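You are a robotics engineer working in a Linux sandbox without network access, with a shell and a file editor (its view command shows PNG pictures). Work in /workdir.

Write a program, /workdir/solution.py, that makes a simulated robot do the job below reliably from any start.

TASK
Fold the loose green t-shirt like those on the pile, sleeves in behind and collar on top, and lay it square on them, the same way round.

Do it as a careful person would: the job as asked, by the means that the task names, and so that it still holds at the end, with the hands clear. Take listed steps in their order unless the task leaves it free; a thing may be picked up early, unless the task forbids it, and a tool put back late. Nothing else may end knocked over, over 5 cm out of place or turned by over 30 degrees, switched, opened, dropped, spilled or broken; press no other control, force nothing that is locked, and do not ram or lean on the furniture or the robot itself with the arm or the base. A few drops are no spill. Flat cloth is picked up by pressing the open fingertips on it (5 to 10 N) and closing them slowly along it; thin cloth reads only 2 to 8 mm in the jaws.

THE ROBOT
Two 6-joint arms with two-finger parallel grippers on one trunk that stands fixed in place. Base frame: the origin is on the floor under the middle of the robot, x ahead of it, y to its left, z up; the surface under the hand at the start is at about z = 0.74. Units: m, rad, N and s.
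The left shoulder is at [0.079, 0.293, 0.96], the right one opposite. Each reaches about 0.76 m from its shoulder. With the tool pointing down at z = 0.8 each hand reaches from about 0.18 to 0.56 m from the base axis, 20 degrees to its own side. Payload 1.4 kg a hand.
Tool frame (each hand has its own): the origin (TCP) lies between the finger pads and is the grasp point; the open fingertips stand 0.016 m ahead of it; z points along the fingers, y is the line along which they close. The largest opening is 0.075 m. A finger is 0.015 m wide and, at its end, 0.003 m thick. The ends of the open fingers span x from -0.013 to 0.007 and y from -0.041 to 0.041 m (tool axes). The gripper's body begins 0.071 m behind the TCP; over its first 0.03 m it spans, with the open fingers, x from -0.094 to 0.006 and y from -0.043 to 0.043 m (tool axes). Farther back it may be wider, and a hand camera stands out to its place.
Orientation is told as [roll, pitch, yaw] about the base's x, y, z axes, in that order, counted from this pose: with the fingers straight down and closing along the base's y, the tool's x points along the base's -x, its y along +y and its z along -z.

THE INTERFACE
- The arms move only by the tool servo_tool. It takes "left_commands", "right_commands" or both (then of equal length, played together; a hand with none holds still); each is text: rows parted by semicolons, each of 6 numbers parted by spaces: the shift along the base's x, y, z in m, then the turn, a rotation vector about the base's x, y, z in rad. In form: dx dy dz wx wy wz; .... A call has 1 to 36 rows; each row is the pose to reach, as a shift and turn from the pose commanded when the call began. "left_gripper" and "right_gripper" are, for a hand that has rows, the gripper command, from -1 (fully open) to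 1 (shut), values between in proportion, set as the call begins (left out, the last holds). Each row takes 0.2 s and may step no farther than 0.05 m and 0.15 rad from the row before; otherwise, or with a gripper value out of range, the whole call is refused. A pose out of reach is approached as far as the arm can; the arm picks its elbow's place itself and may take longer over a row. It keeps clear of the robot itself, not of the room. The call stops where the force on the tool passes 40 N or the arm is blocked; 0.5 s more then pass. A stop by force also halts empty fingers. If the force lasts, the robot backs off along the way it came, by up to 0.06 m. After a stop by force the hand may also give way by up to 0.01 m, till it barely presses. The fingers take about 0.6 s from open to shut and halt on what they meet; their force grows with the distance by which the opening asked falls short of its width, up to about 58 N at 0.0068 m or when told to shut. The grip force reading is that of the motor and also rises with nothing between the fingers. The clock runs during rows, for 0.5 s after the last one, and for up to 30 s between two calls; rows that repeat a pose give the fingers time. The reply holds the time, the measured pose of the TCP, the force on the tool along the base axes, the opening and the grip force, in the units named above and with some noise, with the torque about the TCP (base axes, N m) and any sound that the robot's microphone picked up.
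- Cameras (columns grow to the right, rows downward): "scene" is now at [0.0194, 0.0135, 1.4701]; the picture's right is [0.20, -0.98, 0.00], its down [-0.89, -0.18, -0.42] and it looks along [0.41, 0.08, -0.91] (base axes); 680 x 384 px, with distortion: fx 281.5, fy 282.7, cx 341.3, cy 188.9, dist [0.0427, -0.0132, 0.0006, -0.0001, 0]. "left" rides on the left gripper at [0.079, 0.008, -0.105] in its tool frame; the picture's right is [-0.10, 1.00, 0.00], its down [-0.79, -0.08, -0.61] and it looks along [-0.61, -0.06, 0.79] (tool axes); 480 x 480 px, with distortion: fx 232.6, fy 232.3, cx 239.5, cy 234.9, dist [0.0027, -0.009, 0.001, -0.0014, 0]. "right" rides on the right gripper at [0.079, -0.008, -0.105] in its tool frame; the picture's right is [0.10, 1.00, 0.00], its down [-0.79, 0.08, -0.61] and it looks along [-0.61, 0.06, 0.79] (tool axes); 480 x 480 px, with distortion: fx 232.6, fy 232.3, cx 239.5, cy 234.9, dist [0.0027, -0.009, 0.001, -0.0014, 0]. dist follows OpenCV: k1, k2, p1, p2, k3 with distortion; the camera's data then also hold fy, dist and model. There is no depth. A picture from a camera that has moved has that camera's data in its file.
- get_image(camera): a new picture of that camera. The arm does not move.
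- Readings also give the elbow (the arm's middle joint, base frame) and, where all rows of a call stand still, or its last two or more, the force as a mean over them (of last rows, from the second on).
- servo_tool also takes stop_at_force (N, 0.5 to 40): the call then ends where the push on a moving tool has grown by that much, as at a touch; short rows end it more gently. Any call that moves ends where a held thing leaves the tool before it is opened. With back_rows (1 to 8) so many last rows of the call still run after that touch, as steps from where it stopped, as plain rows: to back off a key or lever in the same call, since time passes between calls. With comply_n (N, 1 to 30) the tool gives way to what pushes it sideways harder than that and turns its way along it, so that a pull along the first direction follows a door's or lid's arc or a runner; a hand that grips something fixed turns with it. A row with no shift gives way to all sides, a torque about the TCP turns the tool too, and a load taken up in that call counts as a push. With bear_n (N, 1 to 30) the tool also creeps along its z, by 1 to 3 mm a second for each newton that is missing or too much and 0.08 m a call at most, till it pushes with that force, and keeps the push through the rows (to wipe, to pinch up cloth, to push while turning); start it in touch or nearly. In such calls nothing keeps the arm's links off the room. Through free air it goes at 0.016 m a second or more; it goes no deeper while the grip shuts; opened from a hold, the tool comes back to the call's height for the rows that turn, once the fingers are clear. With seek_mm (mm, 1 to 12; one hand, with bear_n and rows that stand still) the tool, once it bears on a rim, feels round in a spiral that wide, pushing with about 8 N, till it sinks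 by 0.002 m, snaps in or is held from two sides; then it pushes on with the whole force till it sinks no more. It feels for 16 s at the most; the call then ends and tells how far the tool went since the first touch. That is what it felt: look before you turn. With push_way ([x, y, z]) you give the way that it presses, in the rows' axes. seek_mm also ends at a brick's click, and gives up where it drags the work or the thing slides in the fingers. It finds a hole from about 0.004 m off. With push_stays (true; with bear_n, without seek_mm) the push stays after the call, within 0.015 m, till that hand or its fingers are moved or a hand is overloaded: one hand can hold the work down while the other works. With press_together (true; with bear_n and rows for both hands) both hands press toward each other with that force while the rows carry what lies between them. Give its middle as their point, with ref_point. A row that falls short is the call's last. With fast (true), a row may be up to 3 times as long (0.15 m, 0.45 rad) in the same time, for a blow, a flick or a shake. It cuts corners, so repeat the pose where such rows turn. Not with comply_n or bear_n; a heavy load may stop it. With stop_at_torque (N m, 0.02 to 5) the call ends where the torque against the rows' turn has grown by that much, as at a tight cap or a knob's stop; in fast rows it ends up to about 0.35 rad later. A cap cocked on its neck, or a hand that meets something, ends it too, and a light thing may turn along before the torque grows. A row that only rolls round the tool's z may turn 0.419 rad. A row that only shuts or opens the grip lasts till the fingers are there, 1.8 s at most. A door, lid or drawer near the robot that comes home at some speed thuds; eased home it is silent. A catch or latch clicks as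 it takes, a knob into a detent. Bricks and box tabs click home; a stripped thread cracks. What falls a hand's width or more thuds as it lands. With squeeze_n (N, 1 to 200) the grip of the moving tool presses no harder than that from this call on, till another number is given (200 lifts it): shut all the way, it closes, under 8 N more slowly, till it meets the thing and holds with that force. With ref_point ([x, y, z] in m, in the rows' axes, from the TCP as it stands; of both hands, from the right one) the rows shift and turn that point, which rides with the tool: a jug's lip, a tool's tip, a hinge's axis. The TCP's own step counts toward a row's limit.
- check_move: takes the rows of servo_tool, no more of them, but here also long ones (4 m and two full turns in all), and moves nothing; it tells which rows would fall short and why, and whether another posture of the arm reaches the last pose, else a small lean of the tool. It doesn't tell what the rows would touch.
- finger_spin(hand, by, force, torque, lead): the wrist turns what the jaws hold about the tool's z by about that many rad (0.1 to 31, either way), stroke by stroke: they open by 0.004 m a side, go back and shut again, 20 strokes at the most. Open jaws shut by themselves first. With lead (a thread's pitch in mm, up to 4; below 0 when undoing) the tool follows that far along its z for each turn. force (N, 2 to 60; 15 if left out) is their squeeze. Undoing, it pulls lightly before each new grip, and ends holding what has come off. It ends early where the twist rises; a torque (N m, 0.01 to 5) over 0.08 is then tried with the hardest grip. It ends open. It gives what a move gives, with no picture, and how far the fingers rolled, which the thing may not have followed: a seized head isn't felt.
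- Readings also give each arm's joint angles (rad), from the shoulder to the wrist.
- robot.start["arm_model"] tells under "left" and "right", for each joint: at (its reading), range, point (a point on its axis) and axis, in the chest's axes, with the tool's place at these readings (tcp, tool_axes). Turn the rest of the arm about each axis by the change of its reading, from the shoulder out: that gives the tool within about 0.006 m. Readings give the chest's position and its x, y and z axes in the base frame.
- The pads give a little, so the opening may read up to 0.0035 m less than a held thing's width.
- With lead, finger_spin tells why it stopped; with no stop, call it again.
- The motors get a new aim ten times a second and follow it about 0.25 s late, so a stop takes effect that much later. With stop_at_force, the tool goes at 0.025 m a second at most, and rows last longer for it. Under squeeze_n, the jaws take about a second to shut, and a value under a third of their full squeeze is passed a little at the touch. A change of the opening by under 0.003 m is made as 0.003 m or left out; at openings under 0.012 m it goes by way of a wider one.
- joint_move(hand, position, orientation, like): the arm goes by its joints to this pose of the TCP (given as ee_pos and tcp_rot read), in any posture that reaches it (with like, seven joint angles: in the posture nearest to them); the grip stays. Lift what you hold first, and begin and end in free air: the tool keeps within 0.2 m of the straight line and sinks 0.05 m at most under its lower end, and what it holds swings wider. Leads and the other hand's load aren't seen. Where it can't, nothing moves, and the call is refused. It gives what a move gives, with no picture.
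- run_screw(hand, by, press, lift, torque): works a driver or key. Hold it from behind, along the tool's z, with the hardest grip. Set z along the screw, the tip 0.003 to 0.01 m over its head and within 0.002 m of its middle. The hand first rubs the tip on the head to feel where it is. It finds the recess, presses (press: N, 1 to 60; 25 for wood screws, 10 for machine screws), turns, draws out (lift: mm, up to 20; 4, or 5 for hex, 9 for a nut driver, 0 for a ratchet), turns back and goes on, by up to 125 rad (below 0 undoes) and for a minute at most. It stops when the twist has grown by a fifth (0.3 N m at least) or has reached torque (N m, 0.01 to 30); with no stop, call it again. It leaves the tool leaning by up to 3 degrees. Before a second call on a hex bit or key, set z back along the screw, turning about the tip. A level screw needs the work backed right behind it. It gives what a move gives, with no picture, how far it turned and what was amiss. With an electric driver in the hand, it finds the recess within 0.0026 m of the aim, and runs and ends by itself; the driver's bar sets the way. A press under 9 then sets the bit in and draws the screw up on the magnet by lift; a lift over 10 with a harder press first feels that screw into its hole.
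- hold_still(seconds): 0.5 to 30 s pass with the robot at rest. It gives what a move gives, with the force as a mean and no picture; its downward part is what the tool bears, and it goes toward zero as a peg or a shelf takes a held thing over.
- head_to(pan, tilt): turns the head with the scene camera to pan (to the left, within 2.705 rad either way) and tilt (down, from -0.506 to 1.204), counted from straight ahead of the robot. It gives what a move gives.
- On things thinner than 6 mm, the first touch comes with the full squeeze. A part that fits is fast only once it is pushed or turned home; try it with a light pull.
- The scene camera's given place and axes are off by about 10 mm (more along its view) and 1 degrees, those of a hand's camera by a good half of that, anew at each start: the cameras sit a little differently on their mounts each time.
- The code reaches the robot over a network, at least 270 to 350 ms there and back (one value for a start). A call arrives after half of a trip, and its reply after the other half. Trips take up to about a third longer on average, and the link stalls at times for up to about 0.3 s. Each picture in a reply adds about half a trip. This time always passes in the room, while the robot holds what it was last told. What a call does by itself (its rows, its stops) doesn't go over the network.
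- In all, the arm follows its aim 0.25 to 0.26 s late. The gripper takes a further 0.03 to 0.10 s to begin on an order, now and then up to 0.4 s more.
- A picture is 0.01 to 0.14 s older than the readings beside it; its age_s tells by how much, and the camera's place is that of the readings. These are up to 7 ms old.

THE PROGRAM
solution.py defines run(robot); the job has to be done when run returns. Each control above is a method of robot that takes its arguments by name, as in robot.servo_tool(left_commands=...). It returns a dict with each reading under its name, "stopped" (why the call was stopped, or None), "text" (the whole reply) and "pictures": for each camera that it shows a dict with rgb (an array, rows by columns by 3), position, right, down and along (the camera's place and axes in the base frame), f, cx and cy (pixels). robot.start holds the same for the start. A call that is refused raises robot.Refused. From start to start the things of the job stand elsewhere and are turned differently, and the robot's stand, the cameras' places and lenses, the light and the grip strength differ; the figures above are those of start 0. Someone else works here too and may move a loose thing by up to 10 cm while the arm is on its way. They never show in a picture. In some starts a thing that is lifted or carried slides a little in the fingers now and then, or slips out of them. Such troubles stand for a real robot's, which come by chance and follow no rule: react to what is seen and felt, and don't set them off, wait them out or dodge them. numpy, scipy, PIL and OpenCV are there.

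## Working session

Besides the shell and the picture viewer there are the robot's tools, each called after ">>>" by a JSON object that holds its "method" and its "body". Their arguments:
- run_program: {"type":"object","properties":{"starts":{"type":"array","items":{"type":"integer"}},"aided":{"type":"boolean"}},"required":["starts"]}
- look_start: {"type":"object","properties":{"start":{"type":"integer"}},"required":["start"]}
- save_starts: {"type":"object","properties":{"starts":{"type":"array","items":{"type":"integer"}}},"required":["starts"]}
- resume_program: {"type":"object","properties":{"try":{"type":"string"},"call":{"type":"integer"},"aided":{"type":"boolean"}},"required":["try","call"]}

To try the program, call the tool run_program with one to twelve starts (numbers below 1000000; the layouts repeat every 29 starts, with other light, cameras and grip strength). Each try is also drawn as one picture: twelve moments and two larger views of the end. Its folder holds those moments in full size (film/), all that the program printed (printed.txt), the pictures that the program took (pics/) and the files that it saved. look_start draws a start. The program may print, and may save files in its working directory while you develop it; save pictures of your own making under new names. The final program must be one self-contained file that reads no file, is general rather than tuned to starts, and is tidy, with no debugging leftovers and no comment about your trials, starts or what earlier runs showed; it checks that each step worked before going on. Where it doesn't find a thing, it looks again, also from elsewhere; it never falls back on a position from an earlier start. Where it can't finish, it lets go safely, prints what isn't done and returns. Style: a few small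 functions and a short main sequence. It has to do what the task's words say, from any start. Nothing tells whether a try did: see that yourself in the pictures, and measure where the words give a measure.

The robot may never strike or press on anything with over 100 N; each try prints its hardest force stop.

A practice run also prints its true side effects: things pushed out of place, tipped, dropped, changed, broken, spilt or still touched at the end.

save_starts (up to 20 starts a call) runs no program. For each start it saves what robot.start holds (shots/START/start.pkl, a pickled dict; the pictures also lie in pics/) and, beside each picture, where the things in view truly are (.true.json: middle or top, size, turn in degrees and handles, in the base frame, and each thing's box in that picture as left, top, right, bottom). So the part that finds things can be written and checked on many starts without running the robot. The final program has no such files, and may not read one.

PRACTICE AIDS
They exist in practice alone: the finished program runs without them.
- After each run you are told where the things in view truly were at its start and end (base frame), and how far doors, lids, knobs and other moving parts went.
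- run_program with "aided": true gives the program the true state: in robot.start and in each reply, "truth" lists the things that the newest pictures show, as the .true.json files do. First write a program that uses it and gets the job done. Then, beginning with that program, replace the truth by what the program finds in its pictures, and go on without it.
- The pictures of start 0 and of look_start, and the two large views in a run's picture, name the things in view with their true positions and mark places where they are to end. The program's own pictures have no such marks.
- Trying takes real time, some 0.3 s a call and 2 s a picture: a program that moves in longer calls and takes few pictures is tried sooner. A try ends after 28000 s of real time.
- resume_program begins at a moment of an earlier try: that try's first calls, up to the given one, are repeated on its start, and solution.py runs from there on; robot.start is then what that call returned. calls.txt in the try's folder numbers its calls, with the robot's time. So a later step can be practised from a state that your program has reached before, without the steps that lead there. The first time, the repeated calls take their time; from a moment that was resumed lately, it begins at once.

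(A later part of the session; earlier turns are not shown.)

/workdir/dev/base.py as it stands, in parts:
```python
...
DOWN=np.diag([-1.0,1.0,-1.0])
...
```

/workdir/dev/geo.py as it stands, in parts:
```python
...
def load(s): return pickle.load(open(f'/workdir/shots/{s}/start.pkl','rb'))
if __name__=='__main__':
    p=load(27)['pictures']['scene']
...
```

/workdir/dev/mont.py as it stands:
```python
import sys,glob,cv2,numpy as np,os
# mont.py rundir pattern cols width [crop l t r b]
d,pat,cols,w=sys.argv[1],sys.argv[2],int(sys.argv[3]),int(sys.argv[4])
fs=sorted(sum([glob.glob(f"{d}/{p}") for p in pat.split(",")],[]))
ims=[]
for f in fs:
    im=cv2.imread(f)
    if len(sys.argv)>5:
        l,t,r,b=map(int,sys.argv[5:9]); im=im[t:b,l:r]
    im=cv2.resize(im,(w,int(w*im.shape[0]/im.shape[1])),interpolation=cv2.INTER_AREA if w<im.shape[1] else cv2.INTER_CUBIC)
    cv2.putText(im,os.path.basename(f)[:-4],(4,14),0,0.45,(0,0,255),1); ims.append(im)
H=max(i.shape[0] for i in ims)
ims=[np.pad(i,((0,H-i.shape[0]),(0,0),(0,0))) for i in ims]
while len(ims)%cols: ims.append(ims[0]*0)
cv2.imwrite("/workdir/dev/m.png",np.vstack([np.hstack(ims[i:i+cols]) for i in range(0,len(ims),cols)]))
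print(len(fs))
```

>>> {"method": "run_program", "body": {"starts": [1], "aided": true}}

```text
start 1: the program ran to its end; ended at 35 s after 31 calls; force stops 0; side effects: none; picture: runs/005_start1/film.png
truly, at the start (base frame, m): green t-shirt middle [0.553, 0.142, 0.742], its own corners (two of the hem, then the upper outer ends) [[0.28, 0.304, 0.742], [0.308, -0.06, 0.743], [0.7, -0.122, 0.743], [0.659, 0.425, 0.743]], the middle of its top edge [0.776, 0.158, 0.742], 100% lying open; folded green t-shirt middle [0.444, -0.317, 0.771], turned -94.0 degrees; folded green t-shirt middle [0.438, -0.311, 0.75], turned -97.0 degrees
truly, at the end (base frame, m): green t-shirt middle [0.556, 0.171, 0.748], its own corners (two of the hem, then the upper outer ends) [[0.478, 0.279, 0.764], [0.297, 0.122, 0.744], [0.642, -0.104, 0.742], [0.626, 0.424, 0.742]], the middle of its top edge [0.751, 0.161, 0.742], 74% lying open; folded green t-shirt middle [0.438, -0.311, 0.75], turned -97.0 degrees; folded green t-shirt middle [0.444, -0.317, 0.771], turned -94.0 degrees
-0.2] F [-0.3, -1.6, -0.1] gap 0.0751 0.0
[6] close 0.5 t=16.7 stop=None pics=[]
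     left [0.3037 0.2466 0.7573] err [-1.3 -3.4 -7.7] rot [-1.2  0.6  0.2] F [0.2, -1.0, 10.7] gap 0.017 1.3
     right [0.3304 0.0486 0.8005] err [ 0.4 -1.4  0.5] rot [-0.2  0.2 -0.2] F [-0.5, -0.2, -0.3] gap 0.0751 0.1
[7] close 1 t=19.6 stop=None pics=[]
     left [0.3033 0.2467 0.757 ] err [-1.7 -3.3 -8. ] rot [-1.2  0.6  0.3] F [-0.7, -1.7, 9.2] gap 0.0048 51.2
     right [0.3303 0.0486 0.8004] err [ 0.3 -1.4  0.4] rot [-0.2  0.2 -0.2] F [-0.2, 1.2, 0.9] gap 0.0751 0.1
time_s: 19.6
left_ee_pos: [0.3033, 0.2467, 0.757]
left_tcp_rot: [-0.021, 0.011, 0.005]
left_force: [-0.7, -1.7, 9.2]
left_mean force: [-0.53, -0.99, 8.94]
left_wrist_torque: [0.01, -0.03, -0.03]
left_finger_gap: 0.0048
left_gripper_force: 51.2
left_joint angles: [0.169, 0.464, 0.0, 2.255, 0.428, 1.548, 0.175]
left_elbow: [0.1961, 0.2771, 1.196]
right_ee_pos: [0.3303, 0.0486, 0.8004]
right_tcp_rot: [0.082, -0.661, 1.438]
right_force: [-0.2, 1.2, 0.9]
right_mean force: [-0.05, -0.17, 0.66]
right_wrist_torque: [-0.02, 0.01, -0.06]
right_finger_gap: 0.0751
right_gripper_force: 0.1
right_joint angles: [0.794, 0.565, 0.0, 1.934, 0.131, 1.122, -0.552]
right_elbow: [0.1731, -0.185, 1.183]
left joints allow a turn about the tool's z of: [2.269, -1.92]
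chest position: [-0.0003, -0.0001, 0.9599]
chest axes: [[1.0, 0.0, 0.0001], [0.0, 1.0, 0.0001], [-0.0001, -0.0001, 1.0]]
head pan, tilt: [0.099, 1.098]
[8] lift t=22.0 stop=None pics=[]
     left [0.3059 0.2484 0.8029] err [  0.9  -1.6 -12.1] rot [-0.6 -0.   0.3] F [-0.6, -0.4, -1.5] gap 0.0048 51.0
     right [0.3303 0.0486 0.8004] err [ 0.3 -1.4  0.4] rot [-0.2  0.2 -0.2] F [0.2, -0.6, 0.4] gap 0.0751 0.1
[9] lift t=25.2 stop=None pics=[]
     left [0.3555 0.2495 0.9244] err [  0.5  -0.5 -10.6] rot [-0.4 -0.3 -0. ] F [-2.9, -0.1, -0.2] gap 0.0048 50.6
     right [0.3303 0.0485 0.8003] err [ 0.3 -1.5  0.3] rot [-0.2  0.2 -0.2] F [-0.5, 0.3, 0.0] gap 0.0751 0.1
[10] lay t=29.5 stop=None pics=[]
     left [0.5048 0.2488 0.8057] err [-0.2 -1.2 -9.3] rot [-0.4 -0.1  0.1] F [-5.3, 0.4, -0.1] gap 0.0048 51.1
     right [0.3302 0.0486 0.8002] err [ 0.2 -1.4  0.2] rot [-0.2  0.2 -0.2] F [-0.6, 0.2, -0.3] gap 0.0751 0.1
[11] open t=33.4 stop=None pics=[]
     left [0.5038 0.3586 0.9126] err [  -1.2  -91.4 -102.4] rot [ 0.1 -0.4  0.3] F [-4.4, -1.4, -0.7] gap 0.0747 0.0
     right [0.3302 0.0486 0.8002] err [ 0.2 -1.4  0.2] rot [-0.2  0.2 -0.2] F [0.0, 0.2, 0.4] gap 0.0751 0.0
```

```bash
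cd /workdir; head -20 runs/005_start1/printed.txt; python3 dev/mont.py runs/005_start1 'pics/0[0-9][1-9]_*.png,pics/0[1-9]0_*.png' 6 260
```

```text
[1] above t=4.8 stop=None pics=[]
     left [0.3051 0.25   0.8004] err [0.1 0.  0.4] rot [ 0.3 -0.2 -0.4] F [-0.8, -0.2, 1.1] gap 0.0751 0.1
     right [0.3308 0.0487 0.8013] err [ 0.8 -1.3  1.3] rot [-0.1  0.1 -0.2] F [-0.1, 0.4, 0.8] gap 0.0751 0.0
[2] near t=7.0 stop=None pics=[]
     left [0.3049 0.2503 0.7657] err [-0.1  0.3  0.7] rot [ 0.3 -0.3 -0.4] F [0.1, 0.0, 1.2] gap 0.0751 0.1
     right [0.3306 0.0487 0.801 ] err [ 0.6 -1.3  1. ] rot [-0.1  0.1 -0.2] F [-0.4, -0.3, 1.0] gap 0.0751 0.0
[3] bear t=9.2 stop=None pics=[]
     left [0.3043 0.2496 0.7578] err [-0.7 -0.4 -7.2] rot [ 0.1  0.2 -0.2] F [-0.1, 1.2, 11.9] gap 0.0747 0.0
     right [0.3305 0.0486 0.8009] err [ 0.5 -1.4  0.9] rot [-0.1  0.1 -0.2] F [0.6, -0.3, 0.6] gap 0.0751 0.1
[4] close -0.5 t=12.1 stop=None pics=[]
     left [0.3044 0.2472 0.7574] err [-0.6 -2.8 -7.6] rot [-1.   0.4  0.1] F [1.7, -0.7, 9.3] gap 0.0548 0.3
     right [0.3305 0.0485 0.8008] err [ 0.5 -1.5  0.8] rot [-0.2  0.2 -0.2] F [-0.4, 0.1, 0.3] gap 0.0751 0.0
[5] close 0 t=14.3 stop=None pics=[]
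     left [0.304  0.2463 0.7572] err [-1.  -3.7 -7.8] rot [-1.2  0.5  0.2] F [-0.9, 0.3, 8.8] gap 0.0359 1.2
     right [0.3304 0.0486 0.8006] err [ 0.4 -1.4  0.6] rot [-0.2  0.2 -0.2] F [-0.3, -1.6, -0.1] gap 0.0751 0.0
[6] close 0.5 t=16.7 stop=None pics=[]
     left [0.3037 0.2466 0.7573] err [-1.3 -3.4 -7.7] rot [-1.2  0.6  0.2] F [0.2, -1.0, 10.7] gap 0.017 1.3
     right [0.3304 0.0486 0.8005] err [ 0.4 -1.4  0.5] rot [-0.2  0.2 -0.2] F [-0.5, -0.2, -0.3] gap 0.0751 0.1
[7] close 1 t=19.6 stop=None pics=[]
     left [0.3033 0.2467 0.757 ] err [-1.7 -3.3 -8. ] rot [-1.2  0.6  0.3] F [-0.7, -1.7, 9.2] gap 0.0048 51.2
19
```

View /workdir/dev/m.png

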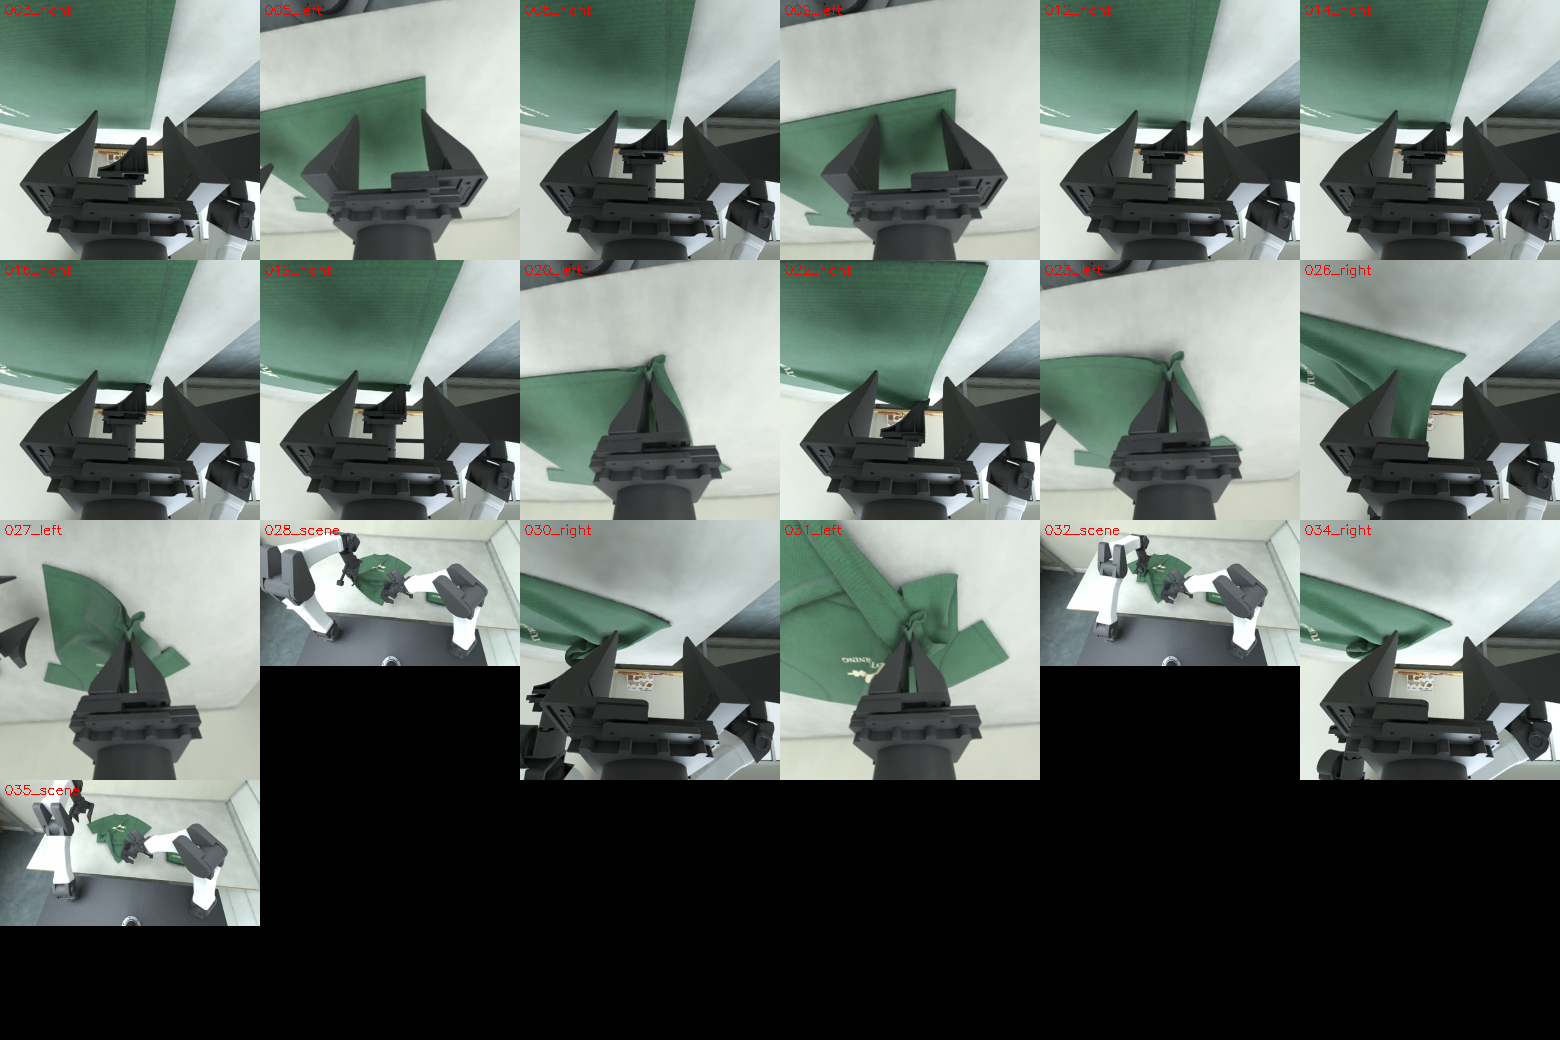

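```bash
cd /workdir; python3 dev/mont.py runs/005_start1 'pics/020_*.png,pics/027_*.png,pics/031_*.png' 3 480; cat runs/005_start1/calls.txt | tr '\n' ';'; ls -la --time-style=full-iso runs/005_start1/pics/*.png | awk '{print $7,$9}' | head -30
```

```text
3
1 1.4 s head_to;2 4.8 s servo_tool;3 5.2 s get_image;4 5.7 s get_image;5 7.0 s servo_tool;6 9.2 s servo_tool;7 9.6 s get_image;8 10.1 s get_image;9 12.1 s servo_tool;10 12.4 s get_image;11 14.3 s servo_tool;12 14.7 s get_image;13 16.7 s servo_tool;14 17.0 s get_image;15 19.6 s servo_tool;16 19.9 s get_image;17 20.4 s get_image;18 22.0 s servo_tool;19 22.4 s get_image;20 22.9 s get_image;21 25.2 s servo_tool;22 25.5 s get_image;23 26.0 s get_image;24 26.5 s get_image;25 29.5 s servo_tool;26 29.9 s get_image;27 30.4 s get_image;28 30.8 s get_image;29 33.4 s servo_tool;30 33.8 s get_image;31 34.2 s get_image;00:00:00.000000000 runs/005_start1/pics/000_left.png
00:00:00.000000000 runs/005_start1/pics/000_right.png
00:00:00.000000000 runs/005_start1/pics/000_scene.png
00:00:00.000000000 runs/005_start1/pics/003_right.png
00:00:00.000000000 runs/005_start1/pics/005_left.png
00:00:00.000000000 runs/005_start1/pics/008_right.png
00:00:00.000000000 runs/005_start1/pics/009_left.png
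00:00:00.000000000 runs/005_start1/pics/012_right.png
00:00:00.000000000 runs/005_start1/pics/014_right.png
00:00:00.000000000 runs/005_start1/pics/016_right.png
00:00:00.000000000 runs/005_start1/pics/019_right.png
00:00:00.000000000 runs/005_start1/pics/020_left.png
00:00:00.000000000 runs/005_start1/pics/022_right.png
00:00:00.000000000 runs/005_start1/pics/023_left.png
00:00:00.000000000 runs/005_start1/pics/026_right.png
00:00:00.000000000 runs/005_start1/pics/027_left.png
00:00:00.000000000 runs/005_start1/pics/028_scene.png
00:00:00.000000000 runs/005_start1/pics/030_right.png
00:00:00.000000000 runs/005_start1/pics/031_left.png
00:00:00.000000000 runs/005_start1/pics/032_scene.png
00:00:00.000000000 runs/005_start1/pics/034_right.png
00:00:00.000000000 runs/005_start1/pics/035_scene.png
```

View /workdir/dev/m.png

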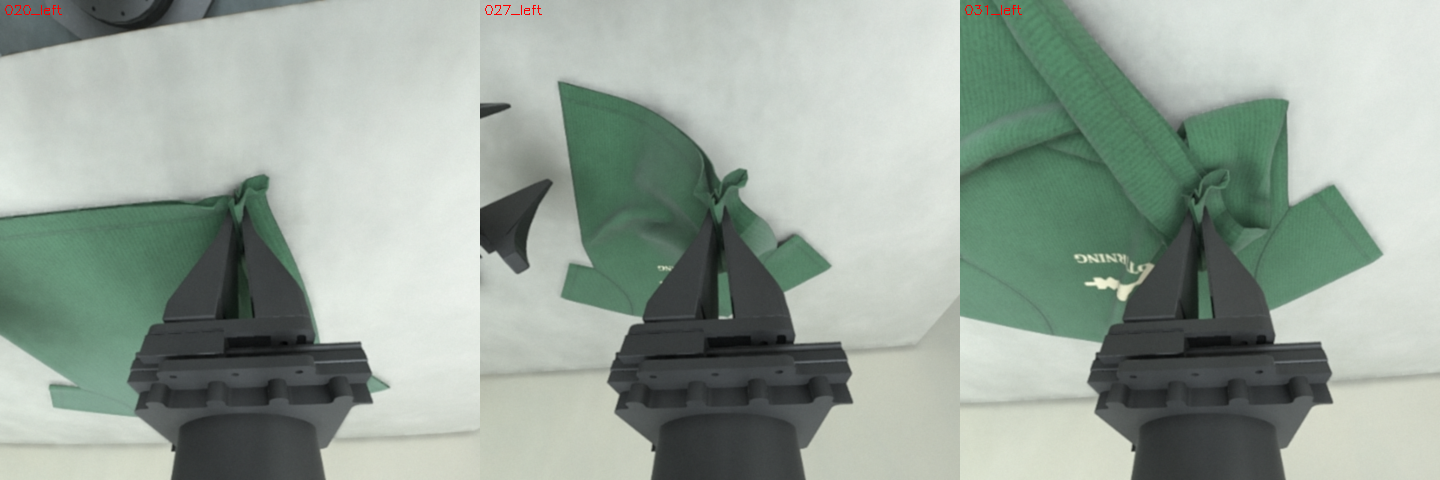

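```bash
cd /workdir; which gcc cc g++ clang tcc rustc go; python3 -c "import numba" ; python3 -c "import torch"; cat > dev/rect.py <<'E'
import sys; sys.path.insert(0,'/workdir/dev')
from geo import *
def proj(p,P):
    d=P-p['position']; c=np.stack([d@p['right'],d@p['down'],d@p['along']],-1)
    x=c[...,0]/c[...,2];y=c[...,1]/c[...,2];k1,k2,p1,p2,k3=p['dist'];r2=x*x+y*y;g=1+k1*r2+k2*r2*r2+k3*r2**3
    return np.stack([p['f']*(x*g+2*p1*x*y+p2*(r2+2*x*x))+p['cx'],p['fy']*(y*g+p1*(r2+2*y*y)+2*p2*x*y)+p['cy']],-1)
def topview(p,z,x0,x1,y0,y1,res=0.001):
    X,Y=np.meshgrid(np.arange(x1,x0,-res),np.arange(y1,y0,-res),indexing='ij')
    uv=proj(p,np.stack([X,Y,np.full_like(X,z)],-1)).astype(np.float32)
    return cv2.remap(p['rgb'],uv[...,0],uv[...,1],cv2.INTER_CUBIC)
def loadpic(f):
    p=json.load(open(f[:-4]+'.json'))
    for k in ('position','right','down','along','dist'): p[k]=np.array(p[k],float)
    p['rgb']=cv2.imread(f)[:,:,::-1].copy(); return p
def grid(im,x1,y1,res,step=0.05):
    im=im.copy()
    for x in np.arange(np.floor(x1/step)*step,x1-im.shape[0]*res,-step):
        r=int(round((x1-x)/res)); im[r:r+1,::4]=(255,0,0); cv2.putText(im,f"{x:.2f}",(0,r),0,0.35,(255,0,0))
    for y in np.arange(np.floor(y1/step)*step,y1-im.shape[1]*res,-step):
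        c=int(round((y1-y)/res)); im[::4,c:c+1]=(255,0,0); cv2.putText(im,f"{y:.2f}",(c,10),0,0.35,(255,0,0))
    return im
if __name__=='__main__':
    p=pickle.load(open('/workdir/runs/004_start1/e1_scene.pkl','rb'))
    im=grid(topview(p,0.742,0.2,0.85,-0.5,0.5),0.85,0.5,0.001)
    cv2.imwrite('/workdir/dev/m.png',im[:,:,::-1])
E
python3 dev/rect.py
```

```text
which: no gcc in (/usr/local/sbin:/usr/local/bin:/usr/sbin:/usr/bin:/sbin:/bin)
which: no cc in (/usr/local/sbin:/usr/local/bin:/usr/sbin:/usr/bin:/sbin:/bin)
which: no g++ in (/usr/local/sbin:/usr/local/bin:/usr/sbin:/usr/bin:/sbin:/bin)
which: no clang in (/usr/local/sbin:/usr/local/bin:/usr/sbin:/usr/bin:/sbin:/bin)
which: no tcc in (/usr/local/sbin:/usr/local/bin:/usr/sbin:/usr/bin:/sbin:/bin)
which: no rustc in (/usr/local/sbin:/usr/local/bin:/usr/sbin:/usr/bin:/sbin:/bin)
which: no go in (/usr/local/sbin:/usr/local/bin:/usr/sbin:/usr/bin:/sbin:/bin)
Traceback (most recent call last):
  File "<string>", line 1, in <module>
    import numba
ModuleNotFoundError: No module named 'numba'
Traceback (most recent call last):
  File "<string>", line 1, in <module>
    import torch
ModuleNotFoundError: No module named 'torch'
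```

View /workdir/dev/m.png

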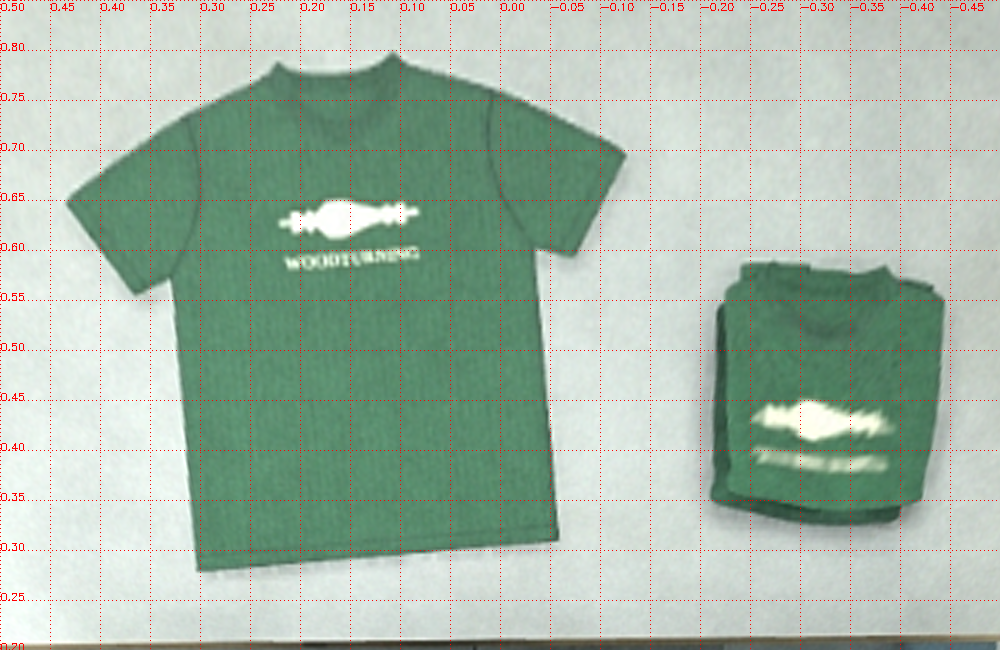

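```bash
cd /workdir; cat > dev/ik.py <<'E'
def arm_slack(hand, p, R):
    """How far (m, with angles counted as 0.1 m a radian) this tool pose is inside the arm's limits."""
    side = 1 if hand == "left" else -1
    wrist = p - R @ [0.044, 0, 0.1664] - [0.06, 0.3 * side, 0.96]
    out = np.array([*wrist[:2], 0]) / np.hypot(*wrist[:2])
    across = np.array([-out[1], out[0], 0])
    d = np.array([R[:, 2] @ out, R[2, 2]]); d /= np.linalg.norm(d)
    j4 = np.array([wrist @ out - 0.02, wrist[2]]) - 0.074 * d
    span = np.linalg.norm(j4)
    if span > 0.51: return 0.516 - span
    upper, fore = 0.264, 0.252
    fore_dir = np.arctan2(j4[1], j4[0]) - np.arccos(np.clip((span**2 + fore**2 - upper**2) / (2 * span * fore), -1, 1))
    pitch = fore_dir - np.arctan2(d[1], d[0]) - 0.243
    axis5 = np.cross(across, d[0] * out + [0, 0, d[1]])
    spin = np.arctan2(np.cross(axis5, R[:, 0]) @ R[:, 2], axis5 @ R[:, 0])
    return min(0.516 - span, 0.1 * (1.536 - abs(pitch)), 0.1 * (2.059 - abs(spin))), pitch, spin
E
cat > dev/t.py <<'E'
exec(open('/workdir/dev/base.py').read()); exec(open('/workdir/dev/ik.py').read())
def T(h,p,e,q): print(arm_slack(h,np.array(p),Rot.from_euler('xyz',e).as_matrix()@DOWN),q)
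T('left',[0.3486, 0.1844, 0.9528],[-0.007, 0.0, -0.005],[0.332, 0.307, 0.0, 1.578, 1.255, 1.564, 0.328])
T('right',[0.3075, -0.127, 1.0088],[0.001, 0.005, 0.005],[0.534, 0.269, 0.0, 1.405, 1.471, 1.566, 0.529])
T('right',[0.3303, 0.0486, 0.8004],[0.082, -0.661, 1.438],[0.794, 0.565, 0.0, 1.934, 0.131, 1.122, -0.552])
T('left',[0.3033, 0.2467, 0.757],[-0.021, 0.011, 0.005],[0.169, 0.464, 0.0, 2.255, 0.428, 1.548, 0.175])
T('left',[0.5038,0.3586,0.9126],[0,0,0],'limit')
import pickle
m=pickle.load(open('/workdir/shots/0/start.pkl','rb'))['arm_model']['left']
def fk(q):
    P=np.array(m['tcp']);R=np.array(m['tool_axes']).T
    for i in range(6,-1,-1):
        Q=Rot.from_rotvec(np.array(m['axis'][i])*(q[i]-m['at'][i])).as_matrix(); P=m['point'][i]+Q@(P-m['point'][i]);R=Q@R
    return P+[0,0,0.96],R
for q3 in (0.035,0.2,0.4,0.6):
    q=[0,1.2,0,q3,1.0,1.57,0]; print(q3,fk(q)[0],arm_slack('left',*fk(q)))
E
python3 dev/t.py
```

```text
(np.float64(0.028310359117101582), np.float64(1.2528964088289842), np.float64(-0.3269695086042527)) [0.332, 0.307, 0.0, 1.578, 1.255, 1.564, 0.328]
(np.float64(0.006693705202460487), np.float64(1.4690629479753952), np.float64(0.5295057927844493)) [0.534, 0.269, 0.0, 1.405, 1.471, 1.566, 0.529]
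(np.float64(0.140597001092429), np.float64(0.13002998907570995), np.float64(-0.5525404932568475)) [0.794, 0.565, 0.0, 1.934, 0.131, 1.122, -0.552]
(np.float64(0.11099944364165455), np.float64(0.42600556358345454), np.float64(-0.17486367776740452)) [0.169, 0.464, 0.0, 2.255, 0.428, 1.548, 0.175]
(np.float64(-0.0015226699938115209), np.float64(1.5512266999381152), np.float64(0.11955826284304485)) limit
0.035 [0.69957117 0.29981999 1.01021053] 0.002676737916364691
0.2 [0.6870442  0.29982005 0.94947505] 5.0276279461747286e-05
0.4 [0.6587663  0.29982019 0.8798717 ] 0.0015694010362350408
0.6 [0.61722408 0.2998204  0.81727369] (np.float64(0.008225743500068994), np.float64(0.9983148297053562), np.float64(-0.00011893795948672314))
```

```bash
cd /workdir; cat > dev/base.py <<'E'
import numpy as np, cv2, time, pickle
from scipy.spatial.transform import Rotation as Rot
HANDS=("left","right")
DOWN=np.diag([-1.0,1.0,-1.0])
UP=np.array([0,0,1.0])
TIP=np.array([0,0,0.016])
TABLE=0.74
def turn(v): return Rot.from_rotvec(v).as_matrix()
def rot(yaw=0.0,lean=0.0,roll=0.0):
    """yaw about z; lean about the closing axis (fingers forward); roll: fingers toward the left"""
    return turn([0,0,yaw])@turn([roll,0,0])@turn([0,-lean,0])@DOWN
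def arm_slack(hand, p, R):
    side = 1 if hand == "left" else -1
    wrist = p - R @ [0.044, 0, 0.1824] - [0.06, 0.3 * side, 0.96]
    out = np.array([*wrist[:2], 0]) / np.hypot(*wrist[:2])
    across = np.array([-out[1], out[0], 0])
    d = np.array([R[:, 2] @ out, R[2, 2]]); d /= np.linalg.norm(d)
    j4 = np.array([wrist @ out - 0.02, wrist[2]]) - 0.074 * d
    span = np.linalg.norm(j4)
    if span > 0.51: return 0.516 - span
    upper, fore = 0.264, 0.252
    fore_dir = np.arctan2(j4[1], j4[0]) - np.arccos(np.clip((span**2 + fore**2 - upper**2) / (2 * span * fore), -1, 1))
    pitch = fore_dir - np.arctan2(d[1], d[0]) - 0.243
    axis5 = np.cross(across, d[0] * out + [0, 0, d[1]])
    spin = np.arctan2(np.cross(axis5, R[:, 0]) @ R[:, 2], axis5 @ R[:, 0])
    return min(0.516 - span, 0.1 * (1.536 - abs(pitch)), 0.1 * (2.059 - abs(spin)))
def lean_for(h,p,yaw,lo=0.0,roll=0.0,margin=0.012):
    ls=np.arange(lo,1.3,0.02); sl=[arm_slack(h,p,rot(yaw,l,roll)) for l in ls]
    for l,s in zip(ls,sl):
        if s>=margin: return l
    print("!! out of reach",h,p,max(sl)); return ls[int(np.argmax(sl))]
def jaw(gap): return float(np.clip(1-2*(gap+0.002)/0.0765,-1,1))
class Bot:
    def __init__(s,robot):
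        s.r=robot; s.last=robot.start; s.n=0
    def pose(s,h):
        R=Rot.from_euler("xyz",s.last[h+"_tcp_rot"]).as_matrix()@DOWN
        return np.array(s.last[h+"_ee_pos"])+R@TIP,R
    def take(s,rep,tag="",goal={}):
        s.last={**s.last,**rep}; s.n+=1
        print(f"[{tag}] t={rep.get('time_s')} {rep.get('stopped') or ''}",end="")
        for h in goal:
            p,R=s.pose(h)
            print(" |",h[0],p.round(3),"e",((p-goal[h][0])*1000).round().astype(int),np.degrees(Rot.from_matrix(R@goal[h][1].T).as_rotvec()).round().astype(int),"F",rep[h+"_force"],"gap",rep[h+"_finger_gap"],end="")
        print()
        return rep
    def rows(s,h,poses):
        p0,R0=s.pose(h); p0=p0-R0@TIP
        return ";".join(" ".join(f"{v:.5f}" for v in [*(p-R@TIP-p0),*Rot.from_matrix(R@R0.T).as_rotvec()]) for p,R in poses)
    def move(s,paths,step=0.04,spin=0.13,grip=None,hold=0,tag="",**kw):
        hs=list(paths); cur={h:s.pose(h) for h in hs}; out={h:[] for h in hs}
        for i in range(len(paths[hs[0]])):
            n=1; seg={}
            for h in hs:
                p,R=paths[h][i]; p=cur[h][0] if p is None else np.array(p,float); R=cur[h][1] if R is None else R
                w=Rot.from_matrix(R@cur[h][1].T).as_rotvec(); seg[h]=(p,R,w)
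                n=max(n,int(np.ceil(max(np.linalg.norm(p-cur[h][0])/step,np.linalg.norm(w)/spin)-1e-6)))
            for h in hs:
                p,R,w=seg[h]
                out[h]+=[(cur[h][0]+(p-cur[h][0])*k/n,turn(w*k/n)@cur[h][1]) for k in range(1,n+1)]
                cur[h]=(p,R)
        for h in hs: out[h]+=[out[h][-1]]*hold
        for a in range(0,len(out[hs[0]]),36):
            args={h+"_commands":s.rows(h,out[h][a:a+36]) for h in hs}
            if grip is not None: args.update({h+"_gripper":grip for h in hs})
            rep=s.take(s.r.servo_tool(**args,**kw),tag,{h:out[h][a:a+36][-1] for h in hs})
            if rep["stopped"]: break
        return rep
    def still(s,hs,n=1,**kw): return s.move({h:[(None,None)] for h in hs},hold=n-1,**kw)
    def pic(s,*cams):
        for cam in cams:
            r=s.r.get_image(camera=cam); p=r["pictures"][cam]
        for t in r.get("truth",[]):
            if "neck" in t: print("   truth",{k:v for k,v in t.items() if k not in("name","corners")})
        return p
PARK={"left":[([0.25,0.55,0.97],rot(0.8))],"right":[([0.25,-0.6,0.97],rot(-0.8))]}
def pinch(b,spots,gap=0.03):
    """spots: hand -> (p,R)"""
    b.move({h:[(p+0.07*UP,R),(p+0.008*UP,R)] for h,(p,R) in spots.items()},grip=jaw(gap),tag="above")
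    b.still(spots,4,bear_n=6,push_way=[0,0,-1],tag="bear")
    b.pic(*spots)
    b.still(spots,5,bear_n=6,push_way=[0,0,-1],grip=1,squeeze_n=60,tag="shut")
    b.pic(*spots)
E
cat > dev/e3.py <<'E'
def frame(robot):
    t=[t for t in robot.start["truth"] if "neck" in t][0]
    c=np.array(t["own_corners"]); hem=(c[0]+c[1])/2; u=np.array(t["neck"])-hem; u[2]=0; u/=np.linalg.norm(u); hem[2]=TABLE+0.003
    return hem,u,np.cross(UP,u)
def side_fold(b,hem,u,v,sg):
    yaw=np.arctan2(u[1],u[0]); W=0.1075
    far,near=("left","right") if sg>0 else ("right","left")
    base={far:hem+0.445*u+sg*W*v,near:hem+0.025*u+sg*W*v}
    l0={h:lean_for(h,p,yaw) for h,p in base.items()}; print("lean",l0)
    pinch(b,{h:(p,rot(yaw,l0[h])) for h,p in base.items()})
    def path(pts):
        o={}
        for h,p0 in base.items():
            ps=[p0-sg*v*a+UP*z for a,z in pts]
            o[h]=[(p,rot(yaw,lean_for(h,p,yaw,l0[h]))) for p in ps]
        return o
    b.move(path([(0.012,0.02),(0.07,0.11),(0.17,0.19)]),step=0.025,hold=2,tag="lift")
    b.pic("left","right","scene")
    b.move(path([(0.15,0.15),(0.07,0.08)]),step=0.02,tag="lay")
    b.pic("left","right")
    b.move(path([(0.02,0.035),(0.0,0.012)]),step=0.015,tag="lay")
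    b.still(base,2,grip=jaw(0.025),tag="open")
    b.move(path([(0.0,0.10)]),tag="up")
    b.pic("left","right")
def run(robot):
    b=Bot(robot)
    hem,u,v=frame(robot)
    robot.head_to(pan=0.0,tilt=1.05)
    side_fold(b,hem,u,v,-1)
    b.move({h:[([0.3,0.2*s,0.95],rot())] for h,s in (("left",1.7),("right",-1.7))},tag="park")
    b.pic("scene")
    side_fold(b,hem,u,v,1)
    b.move({h:[([0.3,0.2*s,0.95],rot())] for h,s in (("left",1.7),("right",-1.7))},tag="park")
    b.pic("scene")
E
cat dev/base.py dev/e3.py > solution.py
```

```text
(no output)
```

>>> {"method": "run_program", "body": {"starts": [0], "aided": true}}

```text
start 0: the program ran to its end; ended at 50 s after 43 calls; force stops 0; side effects: none; picture: runs/006_start0/film.png
truly, at the start (base frame, m): green t-shirt middle [0.451, 0.04, 0.742], its own corners (two of the hem, then the upper outer ends) [[0.183, 0.209, 0.742], [0.201, -0.155, 0.743], [0.591, -0.227, 0.743], [0.564, 0.321, 0.743]], the middle of its top edge [0.675, 0.052, 0.742], 100% lying open; folded green t-shirt middle [0.274, -0.411, 0.771], turned -86.0 degrees; folded green t-shirt middle [0.268, -0.406, 0.75], turned -88.0 degrees
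truly, at the end (base frame, m): green t-shirt middle [0.451, 0.04, 0.742], its own corners (two of the hem, then the upper outer ends) [[0.183, 0.209, 0.742], [0.201, -0.155, 0.743], [0.591, -0.227, 0.743], [0.564, 0.321, 0.743]], the middle of its top edge [0.675, 0.052, 0.742], 100% lying open; folded green t-shirt middle [0.274, -0.411, 0.771], turned -86.0 degrees; folded green t-shirt middle [0.268, -0.406, 0.75], turned -88.0 degrees
 [-0.4, 1.3, 0.1] gap 0.0311
   truth {'centre': [0.451, 0.04, 0.742], 'top_z': 0.748, 'own_corners': [[0.183, 0.209, 0.742], [0.201, -0.155, 0.743], [0.591, -0.227, 0.743], [0.564, 0.321, 0.743]], 'lies_open': 1.0, 'neck': [0.675, 0.052, 0.742]}
[shut] t=33.7  | l [0.594 0.175 0.805] e [  0  -1 -13] [0 0 0] F [0.0, 0.6, 1.5] gap 0.0 | r [0.22  0.086 0.811] e [  0   0 -11] [0 0 0] F [-0.5, 0.2, 0.4] gap 0.0
   truth {'centre': [0.451, 0.04, 0.742], 'top_z': 0.748, 'own_corners': [[0.183, 0.209, 0.742], [0.201, -0.155, 0.743], [0.591, -0.227, 0.743], [0.564, 0.321, 0.743]], 'lies_open': 1.0, 'neck': [0.675, 0.052, 0.742]}
[lift] t=36.9  | l [0.635 0.101 0.829] e [  -5  113 -104] [-1 22  0] F [-0.6, 1.0, -1.8] gap 0.0 | r [0.214 0.087 0.815] e [  -7  121 -118] [0 0 0] F [0.5, 2.5, -0.2] gap 0.0
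   truth {'centre': [0.451, 0.04, 0.742], 'top_z': 0.748, 'own_corners': [[0.183, 0.209, 0.742], [0.201, -0.155, 0.743], [0.591, -0.227, 0.743], [0.564, 0.321, 0.743]], 'lies_open': 1.0, 'neck': [0.675, 0.052, 0.742]}
[lay] t=39.6  | l [0.634 0.085 0.841] e [-1 -3 18] [ 0 -3  0] F [-3.1, 0.6, -0.9] gap 0.0 | r [0.217 0.06  0.838] e [ 2 -6 15] [0 0 0] F [0.8, 2.6, 0.0] gap 0.0
   truth {'centre': [0.451, 0.04, 0.742], 'top_z': 0.748, 'own_corners': [[0.183, 0.209, 0.742], [0.201, -0.155, 0.743], [0.591, -0.227, 0.743], [0.564, 0.321, 0.743]], 'lies_open': 1.0, 'neck': [0.675, 0.052, 0.742]}
[lay] t=42.5  | l [0.635 0.124 0.799] e [  4 -33  44] [ 0 -4  0] F [-3.0, 1.3, -0.4] gap 0.0 | r [0.211 0.105 0.79 ] e [ -1 -31  35] [0 0 0] F [-1.2, -3.4, 0.1] gap 0.0
[open] t=44.4  | l [0.635 0.124 0.799] e [0 0 1] [0 0 0] F [0.0, 0.5, -0.9] gap 0.0259 | r [0.211 0.105 0.79 ] e [0 0 0] [0 0 0] F [-0.2, -2.2, 0.4] gap 0.0259
[up] t=45.4  | l [0.631 0.141 0.816] e [  1 -16 -27] [0 0 0] F [2.8, -0.8, 0.7] gap 0.0259 | r [0.212 0.108 0.792] e [  0 -28 -51] [0 0 0] F [0.8, 1.6, -0.2] gap 0.0259
   truth {'centre': [0.451, 0.04, 0.742], 'top_z': 0.748, 'own_corners': [[0.183, 0.209, 0.742], [0.201, -0.155, 0.743], [0.591, -0.227, 0.743], [0.564, 0.321, 0.743]], 'lies_open': 1.0, 'neck': [0.675, 0.052, 0.742]}
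[park] t=49.8  | l [0.3   0.34  0.951] e [0 0 1] [0 0 0] F [1.1, 0.4, 0.3] gap 0.0259 | r [ 0.3   -0.34   0.948] e [ 0  0 -2] [0 0 0] F [-3.0, 0.2, -0.7] gap 0.0259
   truth {'centre': [0.451, 0.04, 0.742], 'top_z': 0.748, 'own_corners': [[0.183, 0.209, 0.742], [0.201, -0.155, 0.743], [0.591, -0.227, 0.743], [0.564, 0.321, 0.743]], 'lies_open': 1.0, 'neck': [0.675, 0.052, 0.742]}
```

```bash
cd /workdir; grep -v truth runs/006_start0/printed.txt | head -16; python3 dev/mont.py runs/006_start0 'film/0[1-6]*.png' 3 400
```

```text
lean {'right': np.float64(0.64), 'left': np.float64(0.0)}
[above] t=4.2  | r [ 0.617 -0.061  0.83 ] e [-25  -4  79] [1 3 0] F [-1.2, -0.5, -0.4] gap 0.0314 | l [ 0.225 -0.069  0.819] e [ 3 10 68] [ 0  0 -1] F [-1.7, 2.4, 0.7] gap 0.0311
[bear] t=5.8  | r [ 0.617 -0.061  0.816] e [  0   0 -14] [0 0 0] F [2.1, 1.2, 0.1] gap 0.0314 | l [ 0.226 -0.07   0.809] e [  0  -1 -10] [0 0 0] F [0.0, 0.1, 0.7] gap 0.0311
[shut] t=8.8  | r [ 0.617 -0.062  0.803] e [  0   0 -13] [0 0 0] F [-1.1, 0.3, 0.9] gap 0.0 | l [ 0.226 -0.07   0.797] e [  0   0 -12] [0 0 0] F [0.3, 1.0, -0.1] gap 0.0
[lift] t=12.1  | r [0.639 0.005 0.84 ] e [   6 -107  -93] [-2 24  0] F [5.4, 3.7, -0.3] gap 0.0 | l [ 0.22  -0.021  0.837] e [   7 -111  -96] [0 0 1] F [1.0, -2.5, 0.4] gap 0.0
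[lay] t=14.6  | r [0.639 0.012 0.845] e [ 1  0 22] [ 0 -1  0] F [-0.7, -0.6, -0.5] gap 0.0 | l [ 0.22  -0.014  0.841] e [ 1 -5 18] [0 0 1] F [1.0, -1.4, 0.3] gap 0.0
[lay] t=18.2  | r [ 0.641 -0.058  0.756] e [-1 -1  1] [ 0 -1  0] F [-4.5, -2.2, 1.5] gap 0.0 | l [ 0.223 -0.075  0.758] e [1 4 3] [0 0 0] F [-0.7, 2.6, -0.4] gap 0.0
[open] t=19.7  | r [ 0.64  -0.059  0.754] e [-1 -1 -2] [0 0 0] F [-1.6, -0.3, -0.1] gap 0.0259 | l [ 0.224 -0.076  0.757] e [ 0 -1  0] [0 0 0] F [-0.9, 1.9, -0.1] gap 0.0259
[up] t=20.9  | r [ 0.642 -0.059  0.811] e [  0  -1 -32] [0 1 0] F [2.5, 1.3, -1.4] gap 0.0259 | l [ 0.223 -0.077  0.791] e [  0   2 -52] [0 0 0] F [-0.6, 0.8, -1.1] gap 0.0259
[park] t=25.1  | l [0.302 0.34  0.955] e [2 0 5] [0 0 0] F [-2.7, 0.2, -1.9] gap 0.0259 | r [ 0.303 -0.339  0.953] e [3 1 3] [ 0 -1  0] F [1.9, -0.2, 0.3] gap 0.0259
lean {'left': np.float64(0.44), 'right': np.float64(0.0)}
[above] t=29.1 stopped in row 14 (left hand): the arm was blocked (arm near the other arm); the commanded pose is now the measured one | l [0.594 0.175 0.827] e [-37  18  76] [-1  3 -1] F [4.3, -1.8, 0.1] gap 0.0311 | r [0.221 0.087 0.829] e [  9 -49  78] [1 0 0] F [1.6, 2.3, 0.4] gap 0.0311
[bear] t=30.7  | l [0.594 0.176 0.817] e [ 0  0 -9] [0 0 0] F [1.4, -0.4, 0.3] gap 0.0311 | r [0.22  0.086 0.822] e [ 0 -1 -7] [0 0 0] F [-0.4, 1.3, 0.1] gap 0.0311
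[shut] t=33.7  | l [0.594 0.175 0.805] e [  0  -1 -13] [0 0 0] F [0.0, 0.6, 1.5] gap 0.0 | r [0.22  0.086 0.811] e [  0   0 -11] [0 0 0] F [-0.5, 0.2, 0.4] gap 0.0
[lift] t=36.9  | l [0.635 0.101 0.829] e [  -5  113 -104] [-1 22  0] F [-0.6, 1.0, -1.8] gap 0.0 | r [0.214 0.087 0.815] e [  -7  121 -118] [0 0 0] F [0.5, 2.5, -0.2] gap 0.0
[lay] t=39.6  | l [0.634 0.085 0.841] e [-1 -3 18] [ 0 -3  0] F [-3.1, 0.6, -0.9] gap 0.0 | r [0.217 0.06  0.838] e [ 2 -6 15] [0 0 0] F [0.8, 2.6, 0.0] gap 0.0
6
```

View /workdir/dev/m.png

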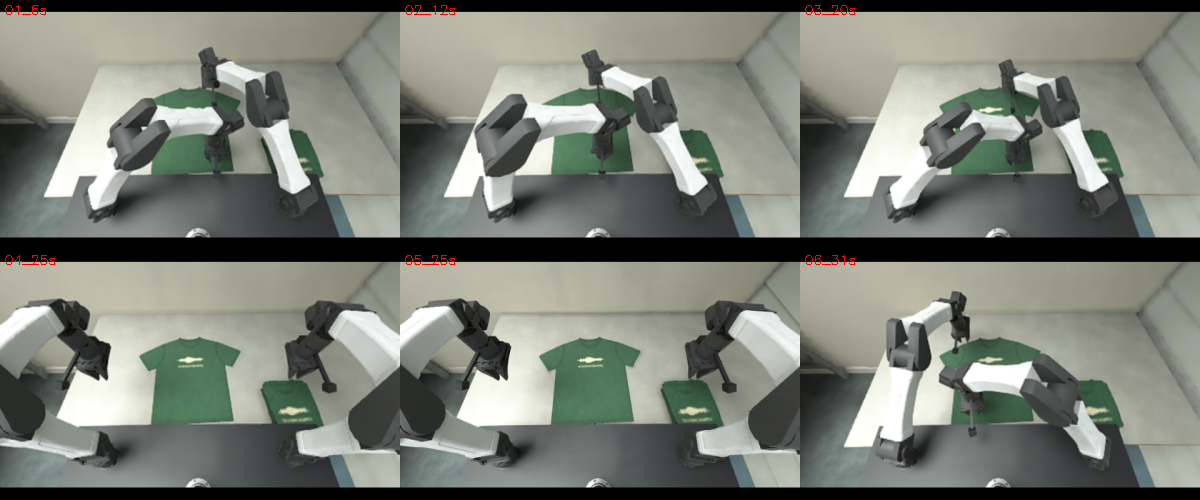

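```bash
cd /workdir; python3 - <<'E'
s=open('dev/base.py').read()
s=s.replace("""        print()
        return rep""","""        print()
        for l in rep["text"].split("\\n"):
            if not l.startswith(("time_s","left_","right_","chest","head pan","left joints","right joints")): print("      >>",l)
        return rep""")
open('dev/base.py','w').write(s)
E
cat > dev/e4.py <<'E'
def run(robot):
    b=Bot(robot)
    def chk(tag,L,Rr):
        a={}
        if L: a["left_commands"]=b.rows("left",L)
        if Rr: a["right_commands"]=b.rows("right",Rr)
        print(tag,robot.check_move(**a)["text"][:400])
    A=np.array
    r=b.move({"right":[([0.642,-0.057,0.83],rot(0.05,0.64)),([0.642,-0.057,0.78],None)],"left":[([0.222,-0.079,0.83],rot(0.05)),([0.222,-0.079,0.78],None)]},tag="both")
    print(r["text"])
    r=b.move({"right":[([0.642,-0.057,0.78],rot(0.05,0.64))]},tag="right"); 
    r=b.move({"left":[([0.222,-0.079,0.78],rot(0.05))]},tag="left")
    b.pic("scene","right")
    r=b.move({"right":[([0.642,0.11,0.93],rot(0.05,0.9))],"left":[([0.222,0.09,0.93],rot(0.05))]},step=0.025,tag="lift"); print(r["text"])
    b.pic("scene","right")
    for x in (0.3,0.35,0.4): chk(x,[(A([x,0.09,0.93]),rot())],None)
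E
cat dev/base.py dev/e4.py > solution.py
```

```text
(no output)
```

>>> {"method": "run_program", "body": {"starts": [0]}}

```text
start 0: the program ran to its end; ended at 9 s after 11 calls; force stops 0; side effects: none; picture: runs/007_start0/film.png
truly, at the start (base frame, m): green t-shirt middle [0.451, 0.04, 0.742], its own corners (two of the hem, then the upper outer ends) [[0.183, 0.209, 0.742], [0.201, -0.155, 0.743], [0.591, -0.227, 0.743], [0.564, 0.321, 0.743]], the middle of its top edge [0.675, 0.052, 0.742], 100% lying open; folded green t-shirt middle [0.274, -0.411, 0.771], turned -86.0 degrees; folded green t-shirt middle [0.268, -0.406, 0.75], turned -88.0 degrees
truly, at the end (base frame, m): green t-shirt middle [0.451, 0.04, 0.742], its own corners (two of the hem, then the upper outer ends) [[0.183, 0.209, 0.742], [0.201, -0.155, 0.743], [0.591, -0.227, 0.743], [0.564, 0.321, 0.743]], the middle of its top edge [0.675, 0.052, 0.742], 100% lying open; folded green t-shirt middle [0.268, -0.406, 0.75], turned -88.0 degrees; folded green t-shirt middle [0.274, -0.411, 0.771], turned -86.0 degrees
the other arm; short by 0.027 m and 0.0 rad)
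right_ee_pos: [0.6099, -0.0615, 0.8583]
right_tcp_rot: [0.007, -0.597, 0.044]
right_force: [0.6, -0.2, 1.2]
right_wrist_torque: [0.05, 0.01, 0.01]
right_finger_gap: 0.0751
right_gripper_force: 0.1
right_joint angles: [0.445, 1.093, 0.0, 0.71, 0.778, 1.785, 0.337]
right_elbow: [0.2899, -0.191, 1.0812]
right hand out of reach, approached as far as the arm can: row 10 (row 10: the arm would meet the other arm; short by 0.025 m and 0.035 rad)
left joints allow a turn about the tool's z of: [0.0, -0.873]
right joints allow a turn about the tool's z of: [1.745, 0.0]
chest position: [0.0001, 0.0001, 0.9599]
chest axes: [[1.0, 0.0, 0.0], [0.0, 1.0, 0.0], [0.0, 0.0, 1.0]]
head pan, tilt: [0.204, 1.138]
[right] t=3.7  | r [ 0.618 -0.061  0.841] e [-24  -4  61] [0 3 0] F [-0.9, -1.1, 0.6] gap 0.0751
      >> right hand out of reach, approached as far as the arm can: row 1 (row 1: the arm would meet the other arm; short by 0.034 m and 0.017 rad)
[left] t=5.0  | l [ 0.222 -0.079  0.78 ] e [0 0 0] [0 0 0] F [-1.0, 2.6, 1.7] gap 0.0751
[lift] t=7.3  | r [ 0.625 -0.028  0.858] e [ -17 -138  -72] [-1 14  0] F [3.3, 1.2, 0.8] gap 0.0751 | l [ 0.22  -0.032  0.823] e [  -2 -122 -107] [0 0 0] F [0.6, -0.6, -1.0] gap 0.0751
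      >> right hand out of reach, approached as far as the arm can: row 3 (row 3: the arm would meet the other arm; short by 0.019 m and 0.035 rad)
time_s: 7.3
left_ee_pos: [0.2204, -0.0315, 0.8386]
left_tcp_rot: [-0.004, -0.002, 0.058]
left_force: [0.6, -0.6, -1.0]
left_wrist_torque: [-0.01, 0.02, 0.01]
left_finger_gap: 0.0751
left_gripper_force: 0.1
left_joint angles: [1.014, 0.55, 0.0, 1.696, 0.892, 1.571, 1.072]
left_elbow: [0.143, 0.166, 1.1852]
right_ee_pos: [0.6149, -0.0287, 0.8706]
right_tcp_rot: [0.002, -0.656, 0.052]
right_force: [3.3, 1.2, 0.8]
right_wrist_torque: [-0.02, 0.0, 0.01]
right_finger_gap: 0.0751
right_gripper_force: 0.0
right_joint angles: [0.503, 1.18, 0.0, 0.515, 0.84, 1.838, 0.365]
right_elbow: [0.2918, -0.173, 1.0609]
right hand out of reach, approached as far as the arm can: row 3 (row 3: the arm would meet the other arm; short by 0.019 m and 0.035 rad)
left joints allow a turn about the tool's z of: [0.0, -0.873]
right joints allow a turn about the tool's z of: [1.571, 0.0]
chest position: [0.0001, 0.0001, 0.9599]
chest axes: [[1.0, 0.0, 0.0], [0.0, 1.0, 0.0], [0.0, 0.0, 1.0]]
head pan, tilt: [0.204, 1.138]
0.3 every row is in reach
0.35 every row is in reach
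0.4 every row is in reach
```

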